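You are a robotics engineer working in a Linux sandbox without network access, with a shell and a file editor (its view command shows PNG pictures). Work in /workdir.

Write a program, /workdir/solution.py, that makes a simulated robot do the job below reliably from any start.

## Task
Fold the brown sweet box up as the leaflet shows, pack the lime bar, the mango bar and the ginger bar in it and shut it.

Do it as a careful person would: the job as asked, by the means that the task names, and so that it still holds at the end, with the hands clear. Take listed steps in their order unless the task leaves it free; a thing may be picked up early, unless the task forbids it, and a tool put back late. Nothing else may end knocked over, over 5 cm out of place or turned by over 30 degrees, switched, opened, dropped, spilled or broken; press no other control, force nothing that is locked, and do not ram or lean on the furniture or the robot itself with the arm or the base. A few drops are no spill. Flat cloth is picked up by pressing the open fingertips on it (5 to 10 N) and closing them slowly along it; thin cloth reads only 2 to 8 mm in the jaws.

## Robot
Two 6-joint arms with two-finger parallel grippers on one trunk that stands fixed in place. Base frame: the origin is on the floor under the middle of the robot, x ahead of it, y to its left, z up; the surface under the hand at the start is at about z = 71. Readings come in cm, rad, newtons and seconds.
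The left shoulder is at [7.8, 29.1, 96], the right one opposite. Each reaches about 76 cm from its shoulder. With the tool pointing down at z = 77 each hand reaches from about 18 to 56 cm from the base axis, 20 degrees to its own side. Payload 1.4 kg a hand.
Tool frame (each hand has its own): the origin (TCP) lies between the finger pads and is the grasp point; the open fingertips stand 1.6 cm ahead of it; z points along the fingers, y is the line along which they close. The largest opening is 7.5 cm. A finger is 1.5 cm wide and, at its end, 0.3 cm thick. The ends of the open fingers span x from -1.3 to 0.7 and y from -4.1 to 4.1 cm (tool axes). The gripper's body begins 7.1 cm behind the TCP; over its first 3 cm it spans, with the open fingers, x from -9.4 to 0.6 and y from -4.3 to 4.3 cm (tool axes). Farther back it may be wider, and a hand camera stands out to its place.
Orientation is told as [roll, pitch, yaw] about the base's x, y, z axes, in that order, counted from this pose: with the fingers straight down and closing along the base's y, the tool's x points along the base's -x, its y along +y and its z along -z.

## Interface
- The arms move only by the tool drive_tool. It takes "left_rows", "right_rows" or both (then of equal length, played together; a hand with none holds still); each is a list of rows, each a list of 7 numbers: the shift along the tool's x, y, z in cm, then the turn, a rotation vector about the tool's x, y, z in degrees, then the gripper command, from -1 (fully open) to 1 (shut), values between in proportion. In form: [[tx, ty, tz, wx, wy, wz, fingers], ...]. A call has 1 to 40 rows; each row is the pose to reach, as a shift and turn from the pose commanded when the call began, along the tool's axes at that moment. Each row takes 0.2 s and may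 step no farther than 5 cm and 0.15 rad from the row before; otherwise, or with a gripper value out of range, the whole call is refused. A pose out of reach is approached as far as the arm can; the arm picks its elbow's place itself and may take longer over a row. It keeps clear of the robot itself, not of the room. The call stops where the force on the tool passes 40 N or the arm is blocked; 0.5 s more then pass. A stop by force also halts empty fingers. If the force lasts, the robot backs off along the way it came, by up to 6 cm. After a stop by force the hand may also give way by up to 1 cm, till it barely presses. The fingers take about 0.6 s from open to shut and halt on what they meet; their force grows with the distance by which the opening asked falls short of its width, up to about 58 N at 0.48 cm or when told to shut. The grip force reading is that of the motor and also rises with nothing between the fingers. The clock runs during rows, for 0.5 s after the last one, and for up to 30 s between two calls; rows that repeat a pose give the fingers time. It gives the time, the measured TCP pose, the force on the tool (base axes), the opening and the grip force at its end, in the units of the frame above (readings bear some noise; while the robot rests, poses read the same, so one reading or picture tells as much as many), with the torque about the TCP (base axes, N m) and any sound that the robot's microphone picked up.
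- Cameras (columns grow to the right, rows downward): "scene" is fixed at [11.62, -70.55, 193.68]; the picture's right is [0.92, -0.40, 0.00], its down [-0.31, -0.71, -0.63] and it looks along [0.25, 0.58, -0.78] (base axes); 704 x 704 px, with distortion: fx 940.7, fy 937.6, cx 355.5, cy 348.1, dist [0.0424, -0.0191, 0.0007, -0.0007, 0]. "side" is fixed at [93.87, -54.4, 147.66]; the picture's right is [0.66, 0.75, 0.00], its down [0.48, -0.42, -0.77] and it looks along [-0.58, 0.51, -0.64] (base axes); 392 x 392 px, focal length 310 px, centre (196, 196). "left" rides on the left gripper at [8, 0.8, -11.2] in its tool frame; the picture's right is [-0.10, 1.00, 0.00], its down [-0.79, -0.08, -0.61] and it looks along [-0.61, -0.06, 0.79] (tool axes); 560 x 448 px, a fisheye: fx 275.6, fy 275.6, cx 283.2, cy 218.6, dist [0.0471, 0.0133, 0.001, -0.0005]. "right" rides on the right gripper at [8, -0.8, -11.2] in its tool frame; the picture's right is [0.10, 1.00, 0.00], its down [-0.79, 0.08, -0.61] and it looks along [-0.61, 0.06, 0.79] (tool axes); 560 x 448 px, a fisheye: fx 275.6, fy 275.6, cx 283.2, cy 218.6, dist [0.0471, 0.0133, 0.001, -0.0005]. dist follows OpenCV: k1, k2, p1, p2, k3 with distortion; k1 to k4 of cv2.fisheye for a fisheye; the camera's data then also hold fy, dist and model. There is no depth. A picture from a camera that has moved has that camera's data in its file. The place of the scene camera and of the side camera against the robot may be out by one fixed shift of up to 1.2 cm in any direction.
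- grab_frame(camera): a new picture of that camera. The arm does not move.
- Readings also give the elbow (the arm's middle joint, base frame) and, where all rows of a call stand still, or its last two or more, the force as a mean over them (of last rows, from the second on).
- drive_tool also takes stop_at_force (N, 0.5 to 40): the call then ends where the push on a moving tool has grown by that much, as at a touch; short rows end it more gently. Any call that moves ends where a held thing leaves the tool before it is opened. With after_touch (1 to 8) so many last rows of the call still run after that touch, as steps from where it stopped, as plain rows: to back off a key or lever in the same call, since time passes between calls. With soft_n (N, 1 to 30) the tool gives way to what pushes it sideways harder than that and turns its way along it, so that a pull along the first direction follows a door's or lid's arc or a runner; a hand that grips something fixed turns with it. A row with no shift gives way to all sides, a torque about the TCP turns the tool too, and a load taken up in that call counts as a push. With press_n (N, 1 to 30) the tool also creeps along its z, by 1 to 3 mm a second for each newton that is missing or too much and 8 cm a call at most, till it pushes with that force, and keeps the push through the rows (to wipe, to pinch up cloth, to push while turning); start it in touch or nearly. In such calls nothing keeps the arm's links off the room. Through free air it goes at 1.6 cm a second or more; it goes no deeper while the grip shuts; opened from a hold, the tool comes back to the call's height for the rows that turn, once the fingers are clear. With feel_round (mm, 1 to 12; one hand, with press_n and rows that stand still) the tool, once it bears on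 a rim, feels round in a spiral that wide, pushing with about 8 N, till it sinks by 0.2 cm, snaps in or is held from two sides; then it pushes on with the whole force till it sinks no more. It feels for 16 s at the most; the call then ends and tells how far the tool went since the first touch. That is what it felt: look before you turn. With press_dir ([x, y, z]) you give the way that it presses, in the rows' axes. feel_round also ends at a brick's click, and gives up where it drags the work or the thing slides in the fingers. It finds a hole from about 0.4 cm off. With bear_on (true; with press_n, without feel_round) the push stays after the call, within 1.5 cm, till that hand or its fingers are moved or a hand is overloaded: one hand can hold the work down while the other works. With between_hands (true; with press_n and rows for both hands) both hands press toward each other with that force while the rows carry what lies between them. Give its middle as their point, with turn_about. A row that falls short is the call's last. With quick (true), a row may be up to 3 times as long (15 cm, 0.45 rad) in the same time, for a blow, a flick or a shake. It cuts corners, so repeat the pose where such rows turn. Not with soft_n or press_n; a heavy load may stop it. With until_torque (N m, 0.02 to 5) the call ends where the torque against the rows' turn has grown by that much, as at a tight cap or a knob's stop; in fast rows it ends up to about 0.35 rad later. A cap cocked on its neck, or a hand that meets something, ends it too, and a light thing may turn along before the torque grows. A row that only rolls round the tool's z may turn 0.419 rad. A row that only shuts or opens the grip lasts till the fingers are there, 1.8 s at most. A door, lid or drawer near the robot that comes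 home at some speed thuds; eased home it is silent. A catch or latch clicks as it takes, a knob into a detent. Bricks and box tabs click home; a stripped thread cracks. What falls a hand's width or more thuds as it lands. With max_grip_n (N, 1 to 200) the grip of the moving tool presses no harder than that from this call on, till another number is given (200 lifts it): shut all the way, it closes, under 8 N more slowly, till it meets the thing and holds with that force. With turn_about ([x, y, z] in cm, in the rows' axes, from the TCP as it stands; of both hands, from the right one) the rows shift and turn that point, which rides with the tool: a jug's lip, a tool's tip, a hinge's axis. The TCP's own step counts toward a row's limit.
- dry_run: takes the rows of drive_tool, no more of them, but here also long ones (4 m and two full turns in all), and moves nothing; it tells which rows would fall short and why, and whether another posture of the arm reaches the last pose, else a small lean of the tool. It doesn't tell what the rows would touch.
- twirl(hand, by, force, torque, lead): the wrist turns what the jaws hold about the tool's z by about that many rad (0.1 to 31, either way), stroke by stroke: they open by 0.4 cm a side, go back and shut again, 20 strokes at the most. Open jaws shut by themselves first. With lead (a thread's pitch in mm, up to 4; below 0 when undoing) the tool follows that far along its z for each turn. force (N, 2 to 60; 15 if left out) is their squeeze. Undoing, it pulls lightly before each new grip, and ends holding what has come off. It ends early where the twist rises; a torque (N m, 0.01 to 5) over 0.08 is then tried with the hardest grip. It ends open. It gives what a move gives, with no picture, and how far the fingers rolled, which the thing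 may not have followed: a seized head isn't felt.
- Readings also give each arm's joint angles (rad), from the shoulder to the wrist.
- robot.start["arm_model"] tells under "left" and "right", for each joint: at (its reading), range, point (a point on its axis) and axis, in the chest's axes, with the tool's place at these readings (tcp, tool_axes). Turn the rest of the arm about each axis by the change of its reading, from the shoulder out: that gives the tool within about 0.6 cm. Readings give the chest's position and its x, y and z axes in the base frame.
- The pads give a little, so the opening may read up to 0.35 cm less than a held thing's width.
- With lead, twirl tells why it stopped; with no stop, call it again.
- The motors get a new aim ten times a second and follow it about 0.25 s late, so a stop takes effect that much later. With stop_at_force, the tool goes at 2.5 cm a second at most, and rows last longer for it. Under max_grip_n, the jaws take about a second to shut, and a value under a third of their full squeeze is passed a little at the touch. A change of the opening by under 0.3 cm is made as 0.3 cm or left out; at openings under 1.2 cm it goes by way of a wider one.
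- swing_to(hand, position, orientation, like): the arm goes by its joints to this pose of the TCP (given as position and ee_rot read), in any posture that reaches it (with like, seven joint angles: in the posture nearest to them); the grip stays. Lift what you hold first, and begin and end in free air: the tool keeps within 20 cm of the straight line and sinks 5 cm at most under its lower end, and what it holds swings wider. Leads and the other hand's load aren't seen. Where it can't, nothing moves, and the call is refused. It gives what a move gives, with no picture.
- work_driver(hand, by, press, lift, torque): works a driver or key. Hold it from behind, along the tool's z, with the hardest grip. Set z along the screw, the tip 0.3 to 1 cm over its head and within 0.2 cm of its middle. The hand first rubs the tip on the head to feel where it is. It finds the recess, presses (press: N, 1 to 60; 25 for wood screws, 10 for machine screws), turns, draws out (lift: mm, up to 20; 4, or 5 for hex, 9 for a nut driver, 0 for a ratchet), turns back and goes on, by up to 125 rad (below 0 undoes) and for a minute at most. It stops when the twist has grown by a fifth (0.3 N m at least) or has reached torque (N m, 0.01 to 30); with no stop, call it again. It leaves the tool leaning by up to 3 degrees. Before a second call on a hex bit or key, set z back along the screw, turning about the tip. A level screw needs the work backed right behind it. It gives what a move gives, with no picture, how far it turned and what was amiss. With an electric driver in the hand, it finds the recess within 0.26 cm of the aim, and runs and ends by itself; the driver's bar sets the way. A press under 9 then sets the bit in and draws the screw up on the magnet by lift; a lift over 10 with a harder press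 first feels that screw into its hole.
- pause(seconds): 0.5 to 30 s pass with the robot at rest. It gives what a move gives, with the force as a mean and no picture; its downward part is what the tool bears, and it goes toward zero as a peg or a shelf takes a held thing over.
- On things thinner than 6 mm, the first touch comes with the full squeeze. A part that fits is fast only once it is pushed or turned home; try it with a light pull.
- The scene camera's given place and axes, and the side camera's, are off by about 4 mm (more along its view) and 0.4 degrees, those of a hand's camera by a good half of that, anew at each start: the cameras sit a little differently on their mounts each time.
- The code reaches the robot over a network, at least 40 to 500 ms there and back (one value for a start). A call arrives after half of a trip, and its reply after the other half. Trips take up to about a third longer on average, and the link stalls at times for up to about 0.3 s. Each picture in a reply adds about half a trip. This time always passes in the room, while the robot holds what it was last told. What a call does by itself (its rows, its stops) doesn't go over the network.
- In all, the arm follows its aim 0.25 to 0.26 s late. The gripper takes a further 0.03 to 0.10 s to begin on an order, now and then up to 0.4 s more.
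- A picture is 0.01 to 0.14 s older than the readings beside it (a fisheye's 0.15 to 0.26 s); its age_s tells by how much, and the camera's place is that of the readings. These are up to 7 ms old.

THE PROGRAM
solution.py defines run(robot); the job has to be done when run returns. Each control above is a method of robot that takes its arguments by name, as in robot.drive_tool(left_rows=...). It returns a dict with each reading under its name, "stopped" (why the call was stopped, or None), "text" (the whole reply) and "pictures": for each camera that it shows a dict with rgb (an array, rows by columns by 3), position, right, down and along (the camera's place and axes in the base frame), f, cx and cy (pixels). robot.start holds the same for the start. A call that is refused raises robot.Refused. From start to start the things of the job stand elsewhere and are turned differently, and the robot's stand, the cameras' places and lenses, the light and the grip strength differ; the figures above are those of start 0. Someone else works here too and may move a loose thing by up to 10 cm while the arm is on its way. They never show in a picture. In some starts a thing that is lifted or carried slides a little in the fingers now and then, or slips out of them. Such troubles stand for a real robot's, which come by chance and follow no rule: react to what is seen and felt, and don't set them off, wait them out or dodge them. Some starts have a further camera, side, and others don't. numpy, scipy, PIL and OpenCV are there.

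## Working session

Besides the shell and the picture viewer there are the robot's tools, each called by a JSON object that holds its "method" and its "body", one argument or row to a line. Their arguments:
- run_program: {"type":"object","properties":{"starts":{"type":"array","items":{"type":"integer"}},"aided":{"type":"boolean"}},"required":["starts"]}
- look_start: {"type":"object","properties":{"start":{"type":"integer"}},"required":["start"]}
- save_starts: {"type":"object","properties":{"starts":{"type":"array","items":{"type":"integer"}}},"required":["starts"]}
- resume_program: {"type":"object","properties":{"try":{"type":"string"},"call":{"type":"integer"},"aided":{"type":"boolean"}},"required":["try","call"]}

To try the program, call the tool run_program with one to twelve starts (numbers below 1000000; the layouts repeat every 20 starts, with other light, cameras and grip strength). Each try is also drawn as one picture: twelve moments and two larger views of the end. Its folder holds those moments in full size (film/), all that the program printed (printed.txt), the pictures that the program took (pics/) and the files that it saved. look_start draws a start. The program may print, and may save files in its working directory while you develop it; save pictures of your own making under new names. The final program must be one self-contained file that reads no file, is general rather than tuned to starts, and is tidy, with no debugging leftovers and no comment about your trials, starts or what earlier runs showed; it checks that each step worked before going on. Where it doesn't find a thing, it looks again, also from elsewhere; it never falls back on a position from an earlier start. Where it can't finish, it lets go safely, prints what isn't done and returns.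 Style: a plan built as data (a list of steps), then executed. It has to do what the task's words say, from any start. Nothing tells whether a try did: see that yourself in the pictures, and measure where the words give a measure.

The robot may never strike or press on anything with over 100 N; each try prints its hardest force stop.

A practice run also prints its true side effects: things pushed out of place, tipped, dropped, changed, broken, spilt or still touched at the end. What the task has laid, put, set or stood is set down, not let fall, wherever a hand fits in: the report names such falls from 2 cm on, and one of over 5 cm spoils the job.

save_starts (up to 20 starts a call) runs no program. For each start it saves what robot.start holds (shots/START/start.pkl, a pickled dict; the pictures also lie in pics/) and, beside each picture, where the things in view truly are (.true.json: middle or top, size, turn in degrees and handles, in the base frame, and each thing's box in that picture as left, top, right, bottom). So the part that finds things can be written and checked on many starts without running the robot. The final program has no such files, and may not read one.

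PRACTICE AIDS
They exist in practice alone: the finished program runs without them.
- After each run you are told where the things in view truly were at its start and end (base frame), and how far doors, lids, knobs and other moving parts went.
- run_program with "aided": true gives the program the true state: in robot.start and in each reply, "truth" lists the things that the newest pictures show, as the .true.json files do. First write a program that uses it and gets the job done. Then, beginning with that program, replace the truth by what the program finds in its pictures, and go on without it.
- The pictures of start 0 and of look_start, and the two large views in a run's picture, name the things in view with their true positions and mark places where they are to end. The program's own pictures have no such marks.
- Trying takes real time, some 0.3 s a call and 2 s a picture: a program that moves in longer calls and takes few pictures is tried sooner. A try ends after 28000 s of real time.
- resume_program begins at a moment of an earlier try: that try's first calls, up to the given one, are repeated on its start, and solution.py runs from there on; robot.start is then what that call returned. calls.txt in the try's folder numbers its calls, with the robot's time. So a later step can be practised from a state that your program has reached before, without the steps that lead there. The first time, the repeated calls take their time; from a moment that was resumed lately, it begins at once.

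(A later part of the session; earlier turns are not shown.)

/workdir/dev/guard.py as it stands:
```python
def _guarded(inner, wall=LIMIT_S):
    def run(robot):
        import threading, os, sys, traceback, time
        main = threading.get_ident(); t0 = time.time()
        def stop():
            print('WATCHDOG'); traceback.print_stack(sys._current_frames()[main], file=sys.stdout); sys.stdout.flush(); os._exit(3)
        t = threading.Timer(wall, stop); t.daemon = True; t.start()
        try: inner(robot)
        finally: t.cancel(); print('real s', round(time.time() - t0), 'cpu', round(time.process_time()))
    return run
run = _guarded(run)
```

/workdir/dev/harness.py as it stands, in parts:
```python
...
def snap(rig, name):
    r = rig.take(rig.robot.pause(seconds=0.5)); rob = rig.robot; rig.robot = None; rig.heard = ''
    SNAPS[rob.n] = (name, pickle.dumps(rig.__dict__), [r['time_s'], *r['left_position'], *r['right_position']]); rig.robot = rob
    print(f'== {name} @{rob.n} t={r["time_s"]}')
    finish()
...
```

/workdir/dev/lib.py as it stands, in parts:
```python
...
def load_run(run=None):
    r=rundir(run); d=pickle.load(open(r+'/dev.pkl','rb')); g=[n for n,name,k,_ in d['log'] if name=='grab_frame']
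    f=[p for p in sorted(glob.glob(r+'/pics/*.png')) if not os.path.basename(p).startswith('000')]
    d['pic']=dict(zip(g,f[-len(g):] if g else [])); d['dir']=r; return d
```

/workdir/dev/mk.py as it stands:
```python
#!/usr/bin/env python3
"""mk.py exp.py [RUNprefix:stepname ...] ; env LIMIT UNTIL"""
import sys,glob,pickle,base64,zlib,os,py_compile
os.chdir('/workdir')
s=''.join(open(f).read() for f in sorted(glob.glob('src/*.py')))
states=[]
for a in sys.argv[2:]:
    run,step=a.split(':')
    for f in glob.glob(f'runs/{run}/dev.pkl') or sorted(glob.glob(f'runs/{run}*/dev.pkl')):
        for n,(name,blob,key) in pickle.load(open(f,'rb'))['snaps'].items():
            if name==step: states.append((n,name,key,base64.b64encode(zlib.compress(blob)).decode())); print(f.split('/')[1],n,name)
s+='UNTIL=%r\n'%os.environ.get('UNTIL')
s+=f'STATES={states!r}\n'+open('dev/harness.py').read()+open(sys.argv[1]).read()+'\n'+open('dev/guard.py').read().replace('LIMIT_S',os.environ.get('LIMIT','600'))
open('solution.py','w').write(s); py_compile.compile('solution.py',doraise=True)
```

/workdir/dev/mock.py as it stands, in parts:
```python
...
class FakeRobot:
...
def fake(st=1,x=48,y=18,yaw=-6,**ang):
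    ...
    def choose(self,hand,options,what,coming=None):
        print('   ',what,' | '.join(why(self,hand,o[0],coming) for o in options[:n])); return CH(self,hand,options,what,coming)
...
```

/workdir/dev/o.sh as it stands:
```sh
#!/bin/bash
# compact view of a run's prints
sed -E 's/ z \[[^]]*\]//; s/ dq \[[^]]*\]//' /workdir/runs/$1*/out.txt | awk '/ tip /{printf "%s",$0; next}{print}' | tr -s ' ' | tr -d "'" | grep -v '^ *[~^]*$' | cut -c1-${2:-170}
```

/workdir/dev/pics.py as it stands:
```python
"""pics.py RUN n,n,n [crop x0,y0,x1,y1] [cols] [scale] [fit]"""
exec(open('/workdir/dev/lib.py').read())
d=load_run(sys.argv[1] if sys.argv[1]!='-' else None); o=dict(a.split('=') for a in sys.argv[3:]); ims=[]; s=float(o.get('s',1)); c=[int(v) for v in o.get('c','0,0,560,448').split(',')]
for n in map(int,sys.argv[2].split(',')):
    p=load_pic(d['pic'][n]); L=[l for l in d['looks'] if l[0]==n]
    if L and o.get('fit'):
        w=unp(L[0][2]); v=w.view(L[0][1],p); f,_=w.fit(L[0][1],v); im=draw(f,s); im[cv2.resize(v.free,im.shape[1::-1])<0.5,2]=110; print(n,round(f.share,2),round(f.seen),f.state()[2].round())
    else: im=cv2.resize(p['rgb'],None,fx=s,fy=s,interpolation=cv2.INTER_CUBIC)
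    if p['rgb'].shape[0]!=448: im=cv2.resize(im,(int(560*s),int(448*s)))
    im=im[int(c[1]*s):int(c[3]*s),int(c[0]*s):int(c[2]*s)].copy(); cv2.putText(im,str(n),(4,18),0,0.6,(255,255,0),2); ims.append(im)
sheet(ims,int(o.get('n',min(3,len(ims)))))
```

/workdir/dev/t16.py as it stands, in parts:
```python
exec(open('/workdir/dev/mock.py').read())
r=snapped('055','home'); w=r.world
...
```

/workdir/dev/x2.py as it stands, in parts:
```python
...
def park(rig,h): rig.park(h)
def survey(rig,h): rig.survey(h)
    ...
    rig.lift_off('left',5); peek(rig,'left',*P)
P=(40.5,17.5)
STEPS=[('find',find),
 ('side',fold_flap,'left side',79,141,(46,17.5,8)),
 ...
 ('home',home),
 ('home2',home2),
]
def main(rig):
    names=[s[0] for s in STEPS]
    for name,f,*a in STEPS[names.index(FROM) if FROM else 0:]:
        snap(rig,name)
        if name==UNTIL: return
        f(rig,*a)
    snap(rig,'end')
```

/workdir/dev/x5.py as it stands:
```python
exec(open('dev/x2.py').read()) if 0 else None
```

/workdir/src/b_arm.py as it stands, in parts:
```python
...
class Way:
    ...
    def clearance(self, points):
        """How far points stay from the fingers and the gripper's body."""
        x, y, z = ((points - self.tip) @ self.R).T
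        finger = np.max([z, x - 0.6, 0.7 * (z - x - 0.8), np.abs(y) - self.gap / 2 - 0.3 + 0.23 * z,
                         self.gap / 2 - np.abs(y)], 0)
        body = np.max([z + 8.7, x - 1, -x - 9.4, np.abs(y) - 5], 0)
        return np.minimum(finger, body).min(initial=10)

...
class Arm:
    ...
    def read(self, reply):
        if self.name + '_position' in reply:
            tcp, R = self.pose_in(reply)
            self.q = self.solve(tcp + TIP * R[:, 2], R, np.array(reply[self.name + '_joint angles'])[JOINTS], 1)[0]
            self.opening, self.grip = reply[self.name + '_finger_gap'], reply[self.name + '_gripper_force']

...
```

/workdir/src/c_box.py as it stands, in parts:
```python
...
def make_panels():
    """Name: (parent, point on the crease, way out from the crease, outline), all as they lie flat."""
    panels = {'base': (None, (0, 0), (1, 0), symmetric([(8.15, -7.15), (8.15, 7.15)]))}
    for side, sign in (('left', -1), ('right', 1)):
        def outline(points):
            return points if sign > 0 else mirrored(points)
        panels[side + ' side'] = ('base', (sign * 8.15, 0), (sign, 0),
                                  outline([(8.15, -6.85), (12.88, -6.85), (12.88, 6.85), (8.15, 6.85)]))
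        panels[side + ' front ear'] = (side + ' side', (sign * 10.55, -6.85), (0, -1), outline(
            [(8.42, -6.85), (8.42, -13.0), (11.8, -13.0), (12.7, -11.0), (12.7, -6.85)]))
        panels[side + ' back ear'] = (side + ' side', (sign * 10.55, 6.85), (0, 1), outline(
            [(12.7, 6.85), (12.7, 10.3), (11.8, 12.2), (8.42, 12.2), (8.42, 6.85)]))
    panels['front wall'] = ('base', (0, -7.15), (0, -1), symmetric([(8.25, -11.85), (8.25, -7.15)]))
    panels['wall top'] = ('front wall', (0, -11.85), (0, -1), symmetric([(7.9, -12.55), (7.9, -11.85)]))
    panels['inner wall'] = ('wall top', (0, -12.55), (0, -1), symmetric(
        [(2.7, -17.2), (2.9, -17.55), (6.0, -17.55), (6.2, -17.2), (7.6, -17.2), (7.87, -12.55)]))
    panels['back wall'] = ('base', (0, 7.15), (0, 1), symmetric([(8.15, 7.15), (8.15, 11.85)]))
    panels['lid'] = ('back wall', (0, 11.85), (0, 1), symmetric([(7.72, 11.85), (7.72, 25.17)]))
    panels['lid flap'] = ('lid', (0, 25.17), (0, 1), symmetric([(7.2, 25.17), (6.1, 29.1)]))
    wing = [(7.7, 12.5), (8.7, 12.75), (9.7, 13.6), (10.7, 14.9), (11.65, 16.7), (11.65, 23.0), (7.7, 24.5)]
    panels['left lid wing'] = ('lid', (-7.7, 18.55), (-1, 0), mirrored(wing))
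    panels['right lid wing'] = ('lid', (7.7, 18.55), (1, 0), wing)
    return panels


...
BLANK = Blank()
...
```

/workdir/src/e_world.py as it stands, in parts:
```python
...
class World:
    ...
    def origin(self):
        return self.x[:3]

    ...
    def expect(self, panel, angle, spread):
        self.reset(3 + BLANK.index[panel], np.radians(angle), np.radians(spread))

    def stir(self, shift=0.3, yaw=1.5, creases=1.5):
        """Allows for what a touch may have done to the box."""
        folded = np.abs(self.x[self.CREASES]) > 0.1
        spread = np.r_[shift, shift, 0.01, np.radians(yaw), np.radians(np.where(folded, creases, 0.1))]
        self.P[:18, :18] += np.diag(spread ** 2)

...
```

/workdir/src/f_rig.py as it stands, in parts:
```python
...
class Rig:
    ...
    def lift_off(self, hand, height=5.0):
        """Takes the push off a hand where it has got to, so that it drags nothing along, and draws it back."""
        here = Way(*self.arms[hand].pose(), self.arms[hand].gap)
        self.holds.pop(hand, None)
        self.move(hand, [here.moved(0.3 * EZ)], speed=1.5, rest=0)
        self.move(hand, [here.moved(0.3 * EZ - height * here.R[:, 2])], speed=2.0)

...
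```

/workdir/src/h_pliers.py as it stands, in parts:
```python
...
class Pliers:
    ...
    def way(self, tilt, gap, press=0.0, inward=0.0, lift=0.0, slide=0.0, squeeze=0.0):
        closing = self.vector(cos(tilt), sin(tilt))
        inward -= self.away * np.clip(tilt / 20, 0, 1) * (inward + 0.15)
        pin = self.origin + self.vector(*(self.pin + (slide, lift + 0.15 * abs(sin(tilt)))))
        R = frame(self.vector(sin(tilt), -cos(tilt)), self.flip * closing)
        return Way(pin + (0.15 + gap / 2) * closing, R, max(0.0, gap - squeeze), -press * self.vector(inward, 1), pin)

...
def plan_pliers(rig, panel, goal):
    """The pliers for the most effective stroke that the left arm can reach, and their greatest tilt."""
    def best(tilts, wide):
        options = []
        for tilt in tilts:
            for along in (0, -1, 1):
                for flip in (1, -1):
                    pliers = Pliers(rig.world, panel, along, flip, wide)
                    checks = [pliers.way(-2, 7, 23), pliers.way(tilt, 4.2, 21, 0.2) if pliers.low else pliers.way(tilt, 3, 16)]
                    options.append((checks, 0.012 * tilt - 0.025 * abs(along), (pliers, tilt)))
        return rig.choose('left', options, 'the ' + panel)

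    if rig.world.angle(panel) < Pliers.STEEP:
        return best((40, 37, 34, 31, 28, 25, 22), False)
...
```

View /workdir/runs/059_start1/film.png

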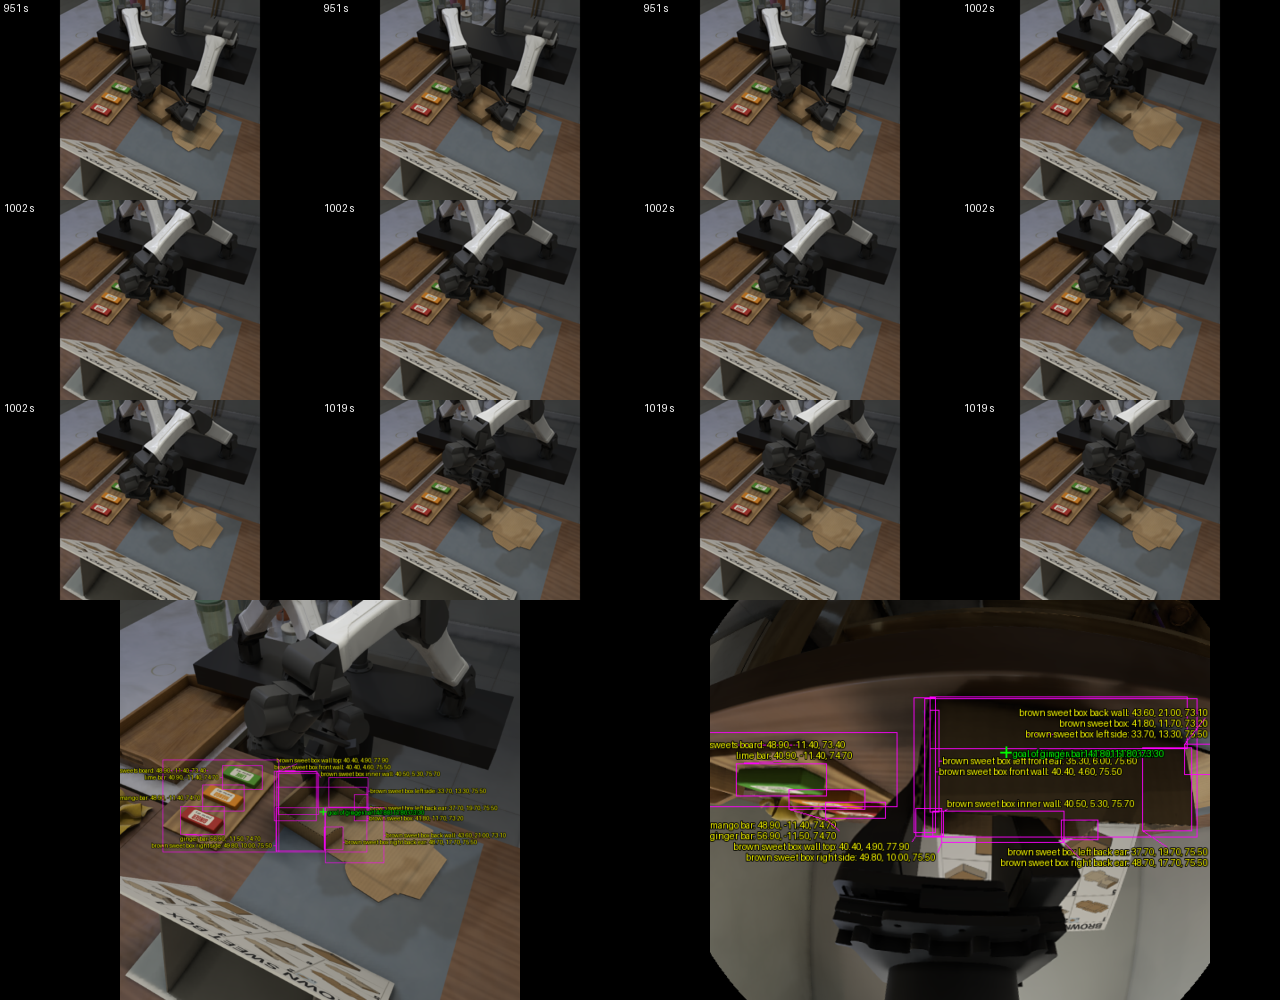

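```bash
cd /workdir && python3 - <<'EOF'
import re
p='src/h_pliers.py'; s=open(p).read()
s=s.replace("""                    options.append((checks, 0.012 * tilt - 0.025 * abs(along), (pliers, tilt)))
        return rig.choose('left', options, 'the ' + panel)

""","""                    if min(way.clearance(rims) for way in checks) > 0.3:
                        options.append((checks, 0.012 * tilt - 0.025 * abs(along), (pliers, tilt)))
        return rig.choose('left', options, 'the ' + panel)

    rims = rig.world.rims([name for name, below in zip(BLANK.names, BLANK.below[BLANK.index[panel]]) if below])
""")
open(p,'w').write(s)
EOF
cat > dev/t17.py <<'EOF'
exec(open('/workdir/dev/mock.py').read())
TRAY=dict(left_side=89,right_side=89,left_front_ear=90,right_front_ear=90,left_back_ear=82,right_back_ear=82,front_wall=90,wall_top=80,inner_wall=100)
for pose in ((40,10.5,-10),(41.5,12,-14),(43,14,-5),(44,11,0)):
  print(pose)
  for panel,done in (('lid flap',{}),('left lid wing',dict(lid_flap=103)),('right lid wing',dict(lid_flap=103,left_lid_wing=100))):
    o=[]
    for a in (0,35,75):
        rig=fake(1,*pose,**{**TRAY,**done,panel.replace(' ','_'):a})
        try:
            p,t=plan_pliers(rig,panel,176); o.append(f'{a}: t{t} f{p.flip} w{int(p.wide)} o{p.origin[:2].round()}')
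        except Failed as e: o.append(f'{a}: none')
    print('  ',panel,o)
EOF
time python3 dev/t17.py
```

```text
(40, 10.5, -10)
   lid flap ['0: t40 f1 w0 o[44. 35.]', '35: t56 f1 w0 o[44. 35.]', '75: t31 f1 w1 o[44. 35.]']
   left lid wing ['0: t37 f-1 w0 o[36. 31.]', '35: t33 f-1 w0 o[36. 31.]', '75: t31 f-1 w1 o[36. 31.]']
   right lid wing ['0: t40 f1 w0 o[51. 28.]', '35: t56 f1 w0 o[51. 30.]', '75: t31 f1 w1 o[51. 28.]']
(41.5, 12, -14)
   lid flap ['0: t40 f1 w0 o[48. 36.]', '35: t56 f1 w0 o[48. 36.]', '75: t31 f1 w1 o[48. 36.]']
   left lid wing ['0: t34 f-1 w0 o[39. 33.]', '35: t33 f-1 w0 o[39. 33.]', '75: t27 f-1 w1 o[39. 33.]']
   right lid wing ['0: t40 f1 w0 o[54. 29.]', '35: t56 f1 w0 o[54. 30.]', '75: t31 f-1 w1 o[53. 27.]']
(43, 14, -5)
   lid flap ['0: t40 f1 w0 o[45. 39.]', '35: t56 f1 w0 o[45. 39.]', '75: t31 f1 w1 o[45. 39.]']
   left lid wing ['0: t34 f-1 w0 o[37. 34.]', '35: t33 f-1 w0 o[37. 34.]', '75: t27 f-1 w1 o[37. 34.]']
   right lid wing ['0: t40 f1 w0 o[52. 33.]', '35: t56 f1 w0 o[52. 34.]', '75: t31 f1 w1 o[52. 33.]']
(44, 11, 0)
   lid flap ['0: t40 f1 w0 o[44. 36.]', '35: t56 f1 w0 o[44. 36.]', '75: t31 f1 w1 o[44. 36.]']
   left lid wing ['0: t34 f-1 w0 o[36. 30.]', '35: t33 f-1 w0 o[36. 30.]', '75: t31 f-1 w1 o[36. 30.]']
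   right lid wing ['0: t40 f1 w0 o[52. 30.]', '35: t56 f1 w0 o[52. 32.]', '75: t31 f1 w1 o[52. 30.]']
real	0m2.983s
user	0m2.844s
sys	0m0.163s
```

```bash
cd /workdir && python3 - <<'EOF'
p='dev/x2.py'; s=open(p).read()
s=s.replace(""" ('home2',home2),
]""",""" ('home2',home2),
 ('end',leave),
 ('tuck',fold_flap,'lid flap',102,178,(40,11,6)),
 ('rwing',fold_flap,'right lid wing',95,175,(40,11,6)),
 ('lwing',fold_flap,'left lid wing',95,175,(40,11,6)),
]""").replace("snap(rig,'end')","snap(rig,'fin')").replace("P=(40.5,17.5)\n","""def leave(rig):
    w=rig.world
    rig.park('left'); rig.lift_off('right',7); rig.park('right')
    w.expect('wall top',79,3); w.expect('inner wall',101,3); w.stir(0.6,2,1); rig.survey('left')
P=(40.5,17.5)
""")
open(p,'w').write(s)
EOF
LIMIT=1500 dev/mk.py dev/x2.py 059:end
```

```text
059_start1 638 end
```

{"method": "resume_program", "body": {
  "try": "059_start1",
  "call": 638,
  "aided": true
}}

```text
start 1: the program ran to its end; ended at 1961 s after 538 calls; force stops 0; side effects: none; picture: runs/060_start1/film.png
truly, at the start (base frame, cm): brown sweet box middle [48.5, 18.4, 73.1], turned -6.0 degrees; lime bar middle [40.9, -11.4, 74.7], turned -91.0 degrees; brown sweet box inside top [48.5, 18.5, 73.3], turned -6.0 degrees; mango bar middle [48.9, -11.4, 74.7], turned -91.0 degrees; ginger bar middle [56.9, -11.5, 74.7], turned -91.0 degrees; brown sweet box left side middle [38.0, 19.6, 73.1], turned to -0.0 degrees (shut 90.0, open 0.0); brown sweet box left front ear middle [36.9, 9.9, 73.1], turned to -0.0 degrees (shut 90.0, open 0.0); brown sweet box left back ear middle [39.1, 29.0, 73.1], turned to 0.0 degrees (shut 90.0, open 0.0); sweets board middle [48.9, -11.4, 73.4], turned -91.0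 degrees; brown sweet box front wall middle [47.4, 8.9, 73.1], turned to -0.0 degrees (shut 90.0, open 0.0); brown sweet box wall top middle [47.1, 6.2, 73.1], turned to -0.0 degrees (shut 90.0, open 0.0); brown sweet box back wall middle [49.5, 27.8, 73.1], turned to -0.0 degrees (shut 90.0, open 0.0); brown sweet box inner wall middle [46.8, 3.6, 73.1], turned to 0.0 degrees (shut 90.0, open 0.0); brown sweet box left lid wing middle [41.2, 38.2, 73.1], turned to 0.0 degrees (shut 90.0, open 0.0); brown sweet box right side middle [58.9, 17.2, 73.1], turned to -0.0 degrees (shut 90.0, open 0.0); brown sweet box lid middle [50.6, 36.8, 73.1], turned to 0.0 degrees (shut 90.0, open 0.0)
truly, at the end (base frame, cm): brown sweet box middle [42.9, 10.9, 73.1], turned -14.0 degrees; lime bar middle [40.9, -11.4, 74.7], turned -91.0 degrees; brown sweet box inside top [43.0, 11.1, 73.3], turned -14.0 degrees; mango bar middle [48.9, -11.4, 74.7], turned -91.0 degrees; ginger bar middle [56.9, -11.5, 74.7], turned -91.0 degrees; brown sweet box left lid wing middle [40.3, 31.0, 74.9], turned to 98.8 degrees (shut 90.0, open 0.0); brown sweet box lid middle [47.4, 28.9, 73.1], turned to -0.0 degrees (shut 90.0, open 0.0); brown sweet box lid flap middle [48.9, 35.0, 75.0], turned to 99.8 degrees (shut 90.0, open 0.0); brown sweet box left back ear middle [39.2, 19.2, 75.6], turned to 83.2 degrees (shut 90.0, open 0.0); brown sweet box back wall middle [45.2, 20.2, 73.1], turned to 0.0 degrees (shut 90.0, open 0.0); brown sweet box right lid wing middle [54.6, 27.4, 74.9], turned to 101.9 degrees (shut 90.0, open 0.0); brown sweet box right back ear middle [50.1, 16.6, 75.6], turned to 80.0 degrees (shut 90.0, open 0.0); brown sweet box left side middle [35.0, 12.9, 75.5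], turned to 88.7 degrees (shut 90.0, open 0.0); brown sweet box right side middle [50.9, 8.9, 75.5], turned to 88.6 degrees (shut 90.0, open 0.0); wooden tray middle [28.0, -41.5, 74.1], turned 0.0 degrees; brown sweet box inner wall middle [41.4, 4.6, 75.7], turned to 101.2 degrees (shut 90.0, open 0.0)
truly, parts that move: brown sweet box left side turns from 90 (shut) to 0 (open) degrees: -0 at the start, -0 to 88.9 on the way, 88.7 at the end; brown sweet box left front ear turns from 90 (shut) to 0 (open) degrees: -0 at the start, -0 to 90 on the way, 89.6 at the end; brown sweet box left back ear turns from 90 (shut) to 0 (open) degrees: 0 at the start, 0 to 83.8 on the way, 83.2 at the end; brown sweet box front wall turns from 90 (shut) to 0 (open) degrees: -0 at the start, -0 to 90.6 on the way, 89.5 at the end; brown sweet box wall top turns from 90 (shut) to 0 (open) degrees: -0 at the start, -0 to 82.5 on the way, 77.8 at the end; brown sweet box back wall turns from 90 (shut) to 0 (open) degrees: -0 at the start, -1.2 to 0.5 on the way, 0 at the end; brown sweet box inner wall turns from 90 (shut) to 0 (open) degrees: 0 at the start, 0 to 120.6 on the way, 101.2 at the end; brown sweet box left lid wing turns from 90 (shut) to 0 (open) degrees: 0 at the start, 0 to 167.3 on the way, 98.8 at the end
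real s 1376 cpu 149
```

```bash
cd /workdir && dev/o.sh 060 130 | grep -v 'tilt .* in ' | head -90
```

```text
resumed end 638 mismatch 0.02
== end @639 t=1019.9
 #643 right hand out of reach, approached as far as the arm can=row 6 (row 6: the arm would meet the robots body; short by 1.2 cm 
 #649 l 0.73/164 box 40.1 11.7 -11 err(-1.6 -0.1 -0.1 1 t0) ls 87/89 lfe 90/90 lbe 84/84 rs 88/89 rfe 90 rbe 81/80 fw 88/90 wt 79~
== tuck @650 t=1043.8
 #653 l 0.69/79 box 40.0 11.9 -11 err(-1.7 0.1 -0.1 1 t0) wt 79~3 iw 101~3/101
 #670 l 0.73/77 box 40.0 12.0 -11 err(-1.7 0.1 -0.2 1 t0) wt 79~3 iw 101~3/101 lf 12/12
 #689 l 0.73/79 box 39.9 12.0 -11 err(-1.9 0.2 -0.2 1 t0) rs 86/89 rbe 83/80 wt 79~4 iw 101~4/101 lf 30/29
 #692 stopped in row 2 (left hand): the held thing left the tool; the commanded pose is now the measured one
 #694 stopped in row 8 (left hand): the held thing left the tool; the commanded pose is now the measured one
 #702 l 0.71/95 box 39.7 11.7 -11 err(-1.8 0.2 -0.2 1 t0) rs 85/89 rbe 84/80 wt 77~3 iw 101~4/101
 #705 l 0.71/79 box 39.7 11.6 -11 err(-1.8 0.1 -0.2 1 t0) rs 85/89 rbe 84/80 wt 77~3 iw 101~4/101
 #718 l NOT SEEN WIDE 0.20/39 box 39.7 11.6 -11 err(0.2 4.4 -0.1 3 t0) lfe 90~3 rs 85/89 rfe 90~3 rbe 84/80 wt 77~3 iw 101~4/101 l
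 #721 l WIDE 0.75/154 box 37.8 7.2 -14 err(-1.7 -0.0 -0.1 -0 t0) lfe 90~3/90 rs 84/89 rfe 90~3 wt 77~3/78 iw 101~4/101 lf 73
 #724 l 0.64/98 box 37.7 7.3 -14 err(-1.8 0.1 -0.0 -0 t0) lfe 90~3 rs 85/89 rfe 90~3 iw 101~4/101
 #739 l 0.58/124 box 37.7 7.2 -14 err(-1.8 -0.0 -0.1 -0 t0) lfe 90~4/90 rs 86/89 rfe 90~3 wt 77~3/78 iw 101~5/101 lf 138
 #748 l 0.63/130 box 39.9 10.4 -12 err(-1.8 0.1 -0.0 0 t0) lfe 90~4/90 rfe 90~4 wt 76~3/78 iw 98~3/101
 #751 l 0.58/88 box 39.8 10.4 -12 err(-1.9 0.1 -0.0 0 t0) lfe 90~4 rs 86/89 rfe 84~2 iw 98~3/101 lf 138/100
== rwing @752 t=1229.1
 #755 l 0.62/100 box 39.9 10.3 -12 err(-1.8 0.0 -0.1 0 t0) lfe 90~4 rs 86/89 iw 98~3 lf 138/100
 #772 l 0.67/101 box 39.9 10.2 -13 err(-1.8 -0.1 -0.2 -1 t0) lfe 90~4 wt 77~3 iw 98~3 lf 138~2/100 rlw -2~2/13
 #798 l 0.69/102 box 39.7 10.1 -12 err(-1.8 -0.1 -0.2 -0 t0) lfe 90~4 lbe 81/83 rfe 84~3 wt 77~3 iw 98~4 lf 138~3/100 rlw 2~4/28
 #816 stopped in row 4 (left hand): the held thing left the tool; the commanded pose is now the measured one
 #823 l 0.66/100 box 39.9 10.3 -12 err(-1.8 -0.1 -0.2 0 t0) ls 91/89 lfe 90~5 lbe 80/83 rfe 84~3 wt 77~4 iw 98~4 lf 138~3/100 rlw 
 #835 stopped in row 2 (left hand): the held thing left the tool; the commanded pose is now the measured one
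 #845 l 0.64/93 box 39.9 10.4 -12 err(-1.8 -0.1 -0.2 0 t0) ls 92/89 lfe 90~5 lbe 80/83 rfe 84~4 rbe 81~3/80 fw 88~3 wt 77~4 iw 98~
 #867 l 0.69/92 box 39.7 10.5 -12 err(-1.7 -0.1 -0.2 -0 t0) ls 92/89 lfe 90~5 lbe 80/83 rfe 84~4 rbe 81~3/80 fw 88~3 wt 77~4 iw 98
 #888 l 0.66/91 box 39.5 10.6 -12 err(-1.7 -0.0 -0.2 0 t0) ls 92/89 lfe 90~5 lbe 80/83 rs 87~3/89 rfe 84~4 rbe 81~4/80 fw 88~4 wt 
 #913 l WIDE 0.72/102 box 39.5 10.5 -12 err(-1.7 -0.1 -0.2 0 t0) ls 92/89 lfe 90~6 lbe 80/83 rs 86~2/89 rfe 84~5 rbe 81~4/80 fw 88
 #926 l WIDE 0.71/90 box 36.5 11.1 -14 err(-1.8 -0.0 -0.1 -0 t0) ls 92~2/89 lfe 90~6 lbe 80/83 rfe 85~5 rbe 76/80 fw 88~4 wt 78~5 
 #929 l 0.66/97 box 36.6 11.1 -14 err(-1.7 0.0 -0.1 -0 t0) ls 92~2/89 lfe 90~6 lbe 80/83 rfe 85~5 rbe 77/80 fw 88~4 wt 78~5 iw 98~
 #936 stopped in row 4 (left hand): the held thing left the tool; the commanded pose is now the measured one
 #943 l WIDE 0.73/97 box 36.4 10.9 -15 err(-2.0 -0.3 -0.1 0 t0) ls 92/89 lfe 81/90 lbe 80/83 rbe 77/80 fw 94/90 wt 75~5/78 iw 94~5
 #953 l 0.63/121 box 40.0 10.7 -13 err(-2.1 -0.3 -0.0 -0 t0) ls 92/89 lfe 80/90 lbe 79/83 rs 86/89 rbe 76/80 fw 93/90 wt 74~5/78 i
 #956 l 0.80/90 box 40.2 10.9 -13 err(-1.9 -0.1 -0.0 -0 t0) ls 92/89 lbe 80/83 rbe 76/80 wt 74~5 iw 91~5/101 lf 139/100
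 #971 l 0.62/89 box 40.4 11.1 -13 err(-1.7 0.1 -0.1 0 t0) ls 92/89 lbe 80/83 rbe 76/80 wt 74~6 iw 91~6/101 lf 139/100 rlw 101/102
== lwing @972 t=1601.8
 #975 l 0.69/99 box 40.4 11.1 -13 err(-1.7 0.1 -0.2 0 t0) ls 92/89 lfe 80/90 lbe 80/83 wt 74~6 iw 90~6 lf 139/100
 #997 l 0.56/104 box 40.3 11.0 -12 err(-1.6 -0.0 -0.2 0 t0) ls 92~2/89 lfe 80~2/90 lbe 80~2/83 wt 74~6 iw 90~6 lf 139~2/100 llw -3
 #1010 l 0.52/99 box 41.0 10.7 -12 err(-1.7 -0.1 -0.2 0 t0) ls 91~3/89 lfe 80~3/90 lbe 80~3/83 wt 74~6 iw 90~6 lf 139~3/100 llw -2
 #1015 stopped in row 1 (left hand): the held thing left the tool; the commanded pose is now the measured one
 #1022 l 0.56/104 box 41.0 10.9 -12 err(-1.7 -0.1 -0.2 -0 t0) ls 91~3/89 lfe 80~3/90 lbe 80~3/83 rfe 85~3 fw 93~3 wt 74~6 iw 90~6 
 #1035 stopped in row 4 (left hand): the held thing left the tool; the commanded pose is now the measured one
 #1043 l 0.55/107 box 41.1 11.0 -12 err(-1.7 -0.3 -0.2 -0 t0) ls 91~3/89 lfe 80~3/90 lbe 80~3/83 rs 86/89 rfe 85~3 fw 93~3 wt 74~6
 #1062 l 0.59/96 box 41.0 11.2 -11 err(-1.7 -0.1 -0.2 1 t0) ls 91~4/89 lfe 80~4/90 lbe 80~4/83 rfe 85~4 fw 93~4 wt 74~6 iw 90~7 lf
 #1082 l 0.59/96 box 41.0 11.2 -11 err(-1.7 -0.1 -0.2 1 t0) ls 91~4/89 lfe 80~4/90 lbe 80~4/83 rfe 85~4 fw 93~4 wt 74~7 iw 90~7 lf
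 #1096 stopped in row 1 (left hand): the held thing left the tool; the commanded pose is now the measured one
 #1103 l 0.55/91 box 41.8 11.2 -13 err(-1.8 -0.1 -0.2 0 t0) ls 91~4/89 lfe 80~4/90 lbe 80~4/83 rfe 85~4 fw 93~4 wt 74~7 iw 90~7 lf
 #1124 l 0.54/98 box 41.9 11.2 -12 err(-1.7 -0.1 -0.2 0 t0) ls 91~5/89 lfe 80~5/90 lbe 80~5/83 rfe 85~5 fw 93~5 wt 74~7 iw 90~7 lf
 #1142 l NOT SEEN WIDE 0.42/111 box 41.9 11.2 -12 err(-6.4 0.6 -0.2 -1 t0) ls 91~5/89 lfe 80~5/90 lbe 80~5/83 rfe 85~5 fw 93~5 wt 
 #1145 l WIDE 0.70/122 box 46.6 10.5 -11 err(-1.7 -0.1 -0.2 -0 t0) ls 87/89 lfe 73/90 lbe 84/83 rs 85/89 wt 70~6/78 iw 87~6/101 lf
 #1148 l 0.54/94 box 46.6 10.7 -11 err(-1.7 0.1 -0.2 0 t0) lfe 73/90 rs 85/89 wt 70~6 iw 87~6 lf 132/100
 #1163 l 0.61/124 box 46.5 10.4 -11 err(-1.8 -0.2 -0.2 0 t0) lfe 73/90 wt 71~6/78 iw 87~6/101 llw 98/99
 #1172 l 0.56/121 box 41.1 11.0 -14 err(-1.8 0.1 -0.1 0 t0) lfe 73/90 wt 70~7/78 iw 87~6/101 rlw 99/102
 #1175 l 0.64/90 box 41.1 10.9 -14 err(-1.8 0.0 -0.1 0 t0) lfe 73/90 wt 70~7 iw 87~6 lf 132~3/100 rlw 99/102
== fin @1176 t=1960.5
```

```bash
cd /workdir; grep -E 'tilt .* in |stopped|==' runs/060*/out.txt | sed -E 's/stopped in row ([0-9]+).*/STOP\1/; s/ +/ /g' | cut -c1-70 | paste - - | column -t -s$'\t' | head -50; python3 dev/pics.py 060 670,739,751,772,798,997 fit=1 n=3 s=0.9
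```

```text
670 0.42 82 [  0.  84.  87.  83.  88.  90.  82.  90.  81. 101.  -1.   0.  19.   1.  -1.]
739 0.33 78 [  0.  81.  90.  85.  87.  90.  83.  88.  77. 101.   0.   0. 104.   1.  -1.]
751 0.0 48 [  0.  89.  90.  84.  87.  90.  80.  88.  76.  98.  -0.   0. 138.   1.  -1.]
772 0.27 90 [  0.  89.  90.  83.  86.  84.  81.  88.  77.  98.  -0.   0. 138.   1.  12.]
798 0.22 58 [  0.  90.  90.  82.  87.  84.  81.  88.  77.  98.  -1.  -1. 138.   1.  25.]
997 0.51 72 [  0.  91.  80.  80.  87.  85.  79.  93.  74.  90.  -0.  -1. 139.   1. 101.]bash: column: command not found
```

View /workdir/v/a.png

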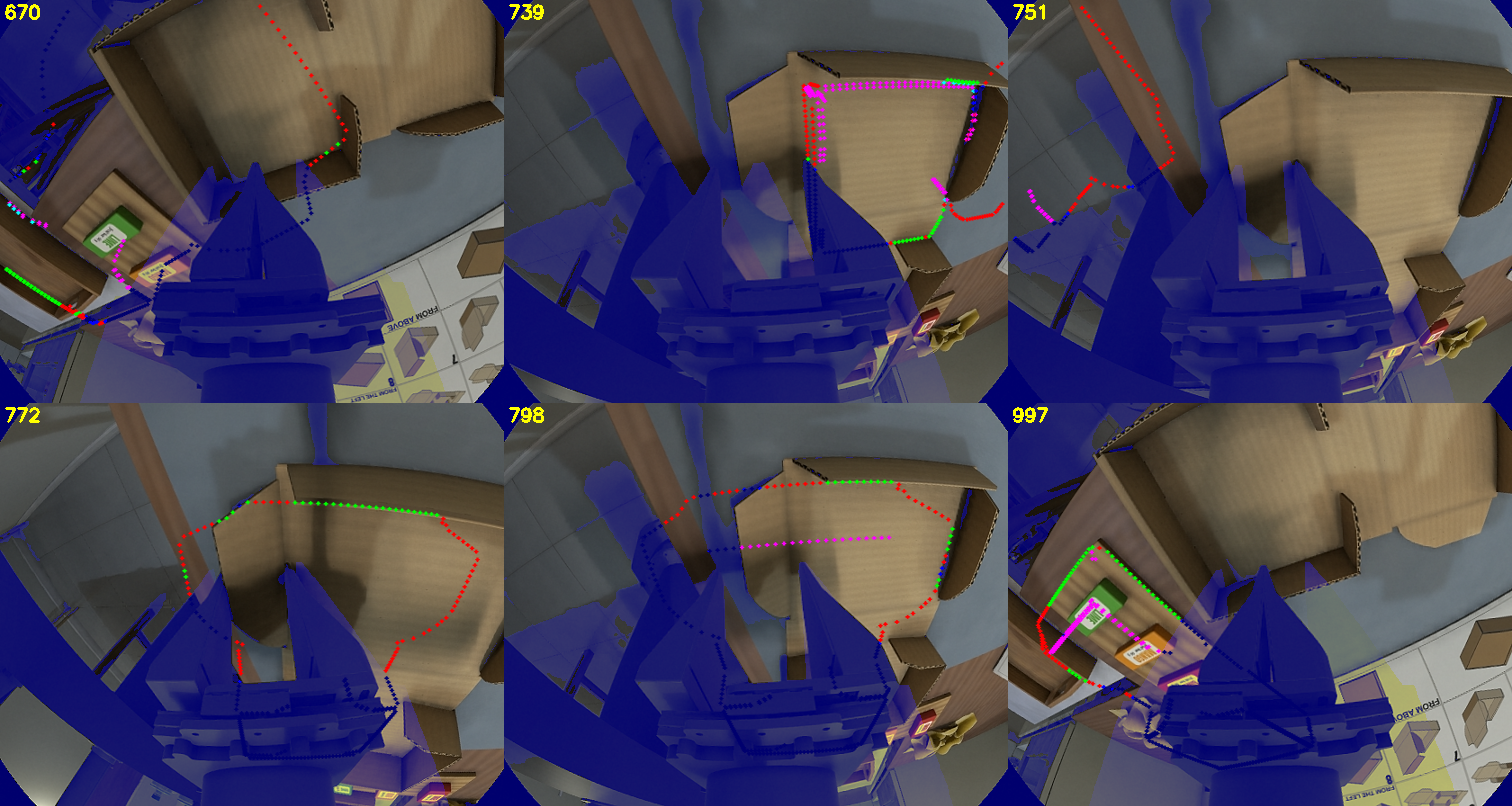

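```bash
cd /workdir && ls runs/060*/pics/*.png | wc -l; ls runs/060*/pics/*.png | xargs -n1 basename | tr '\n' ' ' | cut -c1-1500; echo; python3 - <<'EOF'
exec(open('/workdir/dev/lib.py').read())
d=load_run('060'); g=[n for n,name,k,_ in d['log'] if name=='grab_frame']; print(len(g), g[:5], g[-5:])
f=sorted(glob.glob('runs/060*/pics/*.json'))[10]; print(f, open(f).read()[:600])
EOF
grep -E 'tilt .* in |stopped|==' runs/060*/out.txt | sed -E 's/stopped in row ([0-9]+).*/STOP\1/; s/ +/ /g' | cut -c1-70 | paste - - | head -50
```

```text
118
1002_left.png 1005_left.png 1009_left.png 1011_left.png 1019_left.png 1029_left.png 1032_left.png 1037_left.png 1039_left.png 1041_left.png 1048_left.png 1052_left.png 1056_left.png 1059_left.png 1067_left.png 1074_left.png 1078_left.png 1080_left.png 1087_left.png 1092_left.png 1100_left.png 1104_left.png 1107_left.png 1121_left.png 1125_left.png 1128_left.png 1133_left.png 1140_left.png 1144_left.png 1147_left.png 1154_left.png 1161_left.png 1165_left.png 1168_left.png 1171_left.png 1174_left.png 1182_left.png 1186_left.png 1189_left.png 1192_left.png 1195_left.png 1196_left.png 1203_left.png 1208_left.png 1211_left.png 1213_left.png 1215_left.png 1222_left.png 1225_left.png 1228_left.png 1232_left.png 1234_left.png 1236_left.png 1243_left.png 1253_left.png 1256_left.png 718_left.png 722_left.png 726_left.png 732_left.png 739_left.png 743_left.png 751_left.png 759_left.png 763_left.png 765_left.png 772_left.png 775_left.png 779_left.png 781_left.png 789_left.png 792_left.png 795_left.png 799_left.png 801_left.png 803_left.png 810_left.png 820_left.png 823_left.png 827_left.png 831_left.png 837_left.png 844_left.png 848_left.png 851_left.png 854_left.png 864_left.png 871_left.png 875_left.png 878_left.png 881_left.png 884_left.png 896_left.png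 900_left.png 903_left.png 906_left.png 910_left.png 911_left.png 919_left.png 923_left.png 926_left.png 929_left.png 932_left.png 934_left.png 941_left.png 945_left.png 948_left.png 951_left.png 954_left.png 955_left.png 963_left.png 9

118 [649, 653, 657, 663, 670] [1154, 1156, 1163, 1172, 1175]
runs/060_start1/pics/1048_left.json {"position": [54.67, 35.1, 92.28], "right": [0.9351, -0.3532, 0.0292], "down": [-0.3032, -0.7546, 0.5819], "along": [-0.1835, -0.5529, -0.8127], "f": 275.6, "cx": 283.2, "cy": 218.6, "fy": 275.6, "dist": [0.0471, 0.0133, 0.001, -0.0005], "model": "fisheye", "age_s": 0.19}
== end @639 t=1019.9	== tuck @650 t=1043.8
 #657 3.73 tilt -3.7 in -0.11 gap 3.74 G 15.2 a 0.8	 #663 30.0 tilt 25.0 in -0.22 gap 3.63 G 9.3 a 28.9
 #674 3.68 tilt -3.2 in -0.30 gap 3.59 G 17.2 a 12.5	 #682 53.59 tilt 39.2 in -0.48 gap 3.46 G 16.2 a 55.3
 #692 STOP2	 #693 3.28 tilt -3.2 in -0.18 gap 2.77 G 1.3 a 40.1
 #694 STOP8	 #695 tilt -3.9 in -0.23 gap 1.91 G 1.9 a 56.8
 #709 tilt -2.7 in -0.45 gap 0.23 G 34.8 a 86.5	 #711 142.0 tilt 50.2 in -1.40 gap 0.55 G 35.2 a 130.4
 #728 tilt 14.4 in -4.49 gap 2.18 G 0.1 a 163.7	 #730 tilt 8.1 in -4.53 gap 2.65 G 0.0 a 164.7
 #732 176.19 tilt 4.1 in -4.56 gap 2.98 G 0.0 a 168.0	== rwing @752 t=1229.1
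 #759 3.75 tilt -4.0 in 0.43 gap 3.74 G 13.7 a 1.3	 #765 30.0 tilt 26.5 in 0.50 gap 3.61 G 7.0 a 31.0
 #776 3.75 tilt -4.3 in 0.18 gap 3.61 G 10.1 a 13.1	 #779 3.65 tilt -3.7 in 0.27 gap 3.53 G 11.5 a 12.6
 #782 3.57 tilt -4.5 in -0.10 gap 3.55 G 17.0 a 10.1	 #791 43.59 tilt 39.2 in -0.26 gap 3.46 G 12.7 a 54.0
 #802 3.75 tilt -4.4 in 0.33 gap 3.55 G 2.6 a 27.7	 #805 3.52 tilt -4.1 in 0.26 gap 3.38 G 7.6 a 27.9
 #808 3.37 tilt -3.5 in 0.31 gap 3.25 G 9.6 a 29.2	 #811 3.26 tilt -3.8 in 0.41 gap 3.13 G 16.2 a 30.0
 #816 STOP4	 #827 3.75 tilt -4.1 in -0.17 gap 3.46 G 0.0 a 31.5
 #830 3.4 tilt -2.9 in -0.02 gap 3.15 G 4.2 a 35.8	 #833 3.17 tilt -2.9 in 0.02 gap 2.90 G 3.6 a 40.2
 #835 STOP2	 #836 2.93 tilt -2.7 in 0.09 gap 2.54 G 1.7 a 47.7
 #837 5.05 tilt -2.7 in 0.09 gap 2.54 G 1.7 a 47.7	 #849 3.75 tilt -4.3 in -0.07 gap 3.40 G 0.0 a 31.9
 #852 3.39 tilt -3.2 in -0.12 gap 3.17 G 3.8 a 35.7	 #855 3.15 tilt -2.9 in -0.12 gap 2.92 G 3.1 a 40.6
 #858 2.9 tilt -3.1 in -0.06 gap 2.67 G 2.7 a 45.1	 #860 11.51 tilt 2.9 in -0.10 gap 2.60 G 0.1 a 52.8
 #871 3.75 tilt -4.3 in 0.10 gap 3.42 G 0.1 a 32.6	 #874 3.41 tilt -3.7 in 0.05 gap 3.17 G 3.3 a 35.7
 #877 3.18 tilt -3.3 in 0.05 gap 2.92 G 2.9 a 41.2	 #880 2.94 tilt -3.4 in 0.09 gap 2.65 G 1.7 a 46.2
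 #881 3.89 tilt -3.4 in 0.09 gap 2.65 G 1.7 a 46.2	 #892 3.73 tilt -3.9 in -0.02 gap 3.38 G 0.1 a 32.6
 #895 3.35 tilt -2.7 in -0.03 gap 3.07 G 5.0 a 36.3	 #898 3.11 tilt -2.7 in 0.07 gap 3.09 G 13.9 a 33.0
 #906 49.69 tilt 39.0 in -0.07 gap 2.86 G 8.0 a 78.6	 #917 tilt -2.9 in -0.47 gap 0.23 G 35.0 a 87.0
 #919 137.0 tilt 49.5 in -0.81 gap 0.55 G 38.3 a 131.1	 #933 tilt 23.3 in -3.64 gap 2.60 G 0.0 a 141.0
 #935 tilt 24.8 in -3.26 gap 1.72 G 0.5 a 155.9	 #936 STOP4
 #960 tilt 17.4 in -4.07 gap 2.52 G 0.1 a 155.5	 #962 tilt 13.1 in -3.99 gap 2.08 G 0.0 a 166.2
 #964 173.08 tilt 7.9 in -3.93 gap 2.06 G 0.1 a 171.4	== lwing @972 t=1601.8
 #979 3.75 tilt -4.2 in 0.46 gap 3.59 G 6.3 a 1.3	 #982 3.58 tilt -3.8 in 0.48 gap 3.57 G 16.7 a 1.5
 #990 39.5 tilt 34.7 in 0.88 gap 3.57 G 16.3 a 38.6	 #1001 3.75 tilt -4.3 in 0.33 gap 3.57 G 15.8 a 17.8
 #1003 6.0 tilt 2.8 in 0.51 gap 3.53 G 4.6 a 24.5	 #1014 3.75 tilt -4.3 in 0.32 gap 3.59 G 16.6 a 16.7
 #1015 STOP1	 #1026 3.75 tilt -4.4 in 0.28 gap 3.55 G 7.1 a 17.9
 #1029 3.59 tilt -4.1 in 0.28 gap 3.55 G 17.4 a 17.9	 #1035 STOP4
 #1047 3.75 tilt -4.4 in 0.12 gap 3.53 G 2.1 a 23.7	 #1050 3.51 tilt -3.2 in 0.15 gap 3.49 G 15.4 a 25.0
 #1055 24.0 tilt 21.3 in 0.61 gap 3.34 G 7.1 a 50.3	 #1066 3.65 tilt -3.5 in -0.21 gap 3.49 G 10.5 a 25.4
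 #1069 3.45 tilt -1.5 in -0.08 gap 3.32 G 21.6 a 27.8	 #1075 45.23 tilt 29.5 in 0.29 gap 3.19 G 6.9 a 60.2
 #1086 3.7 tilt -2.7 in -0.33 gap 3.40 G 4.7 a 32.5	 #1089 3.41 tilt -1.5 in -0.33 gap 3.13 G 2.6 a 40.1
 #1092 3.09 tilt -1.2 in -0.23 gap 2.77 G 2.7 a 45.4	 #1095 2.77 tilt -1.4 in -0.18 gap 2.42 G 2.3 a 51.3
 #1096 STOP1	 #1107 3.75 tilt -4.4 in 0.16 gap 3.42 G 0.0 a 32.5
 #1110 3.42 tilt -3.7 in 0.17 gap 3.15 G 2.4 a 34.6	 #1113 3.18 tilt -3.6 in 0.18 gap 2.90 G 2.0 a 40.6
 #1116 2.94 tilt -4.0 in 0.17 gap 2.67 G 0.1 a 44.6	 #1117 0.0 tilt -4.0 in 0.17 gap 2.67 G 0.1 a 44.6
 #1128 3.5 tilt -3.5 in -0.17 gap 3.23 G 4.2 a 33.1	 #1131 3.19 tilt -1.5 in -0.09 gap 2.83 G 3.9 a 42.2
 #1133 tilt -2.4 in -0.42 gap 0.23 G 34.2 a 86.9	 #1135 120.0 tilt 25.5 in -4.32 gap 0.46 G 37.3 a 104.8
 #1152 tilt 21.7 in -3.75 gap 2.58 G 0.1 a 148.7	 #1154 tilt 20.2 in -3.64 gap 1.91 G 0.1 a 162.2
 #1156 165.08 tilt 19.7 in -3.63 gap 1.55 G 0.0 a 167.3	== fin @1176 t=1960.5
```

```bash
cd /workdir && sed -i "s|f=\[p for p in sorted(glob.glob(r+'/pics/\*.png')) if|f=[p for p in sorted(glob.glob(r+'/pics/*.png'),key=lambda p:int(os.path.basename(p).split('_')[0])) if|" dev/lib.py && python3 dev/pics.py 060 670,739,751,772,798,997 fit=1 n=3 s=0.9
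```

```text
670 0.73 77 [  0.  87.  90.  85.  87.  90.  83.  88.  79. 101.  -1.   1.  12.   0.  -0.]
739 0.58 124 [  0.  88.  90.  84.  87.  90.  80.  88.  77. 101.  -1.   0. 138.   1.  -0.]
751 0.58 88 [  0.  89.  90.  83.  85.  83.  82.  88.  77.  98.  -1.   1. 138.   1.  -1.]
772 0.67 101 [  0.  90.  90.  81.  89.  84.  81.  88.  77.  98.   0.  -0. 138.   1.  -2.]
798 0.69 102 [  0.  91.  90.  81.  87.  84.  81.  88.  77.  98.   0.   0. 138.   1.   1.]
997 0.56 104 [  0.  92.  80.  80.  86.  85.  80.  93.  74.  90.  -0.  -0. 139.  -6. 100.]
```

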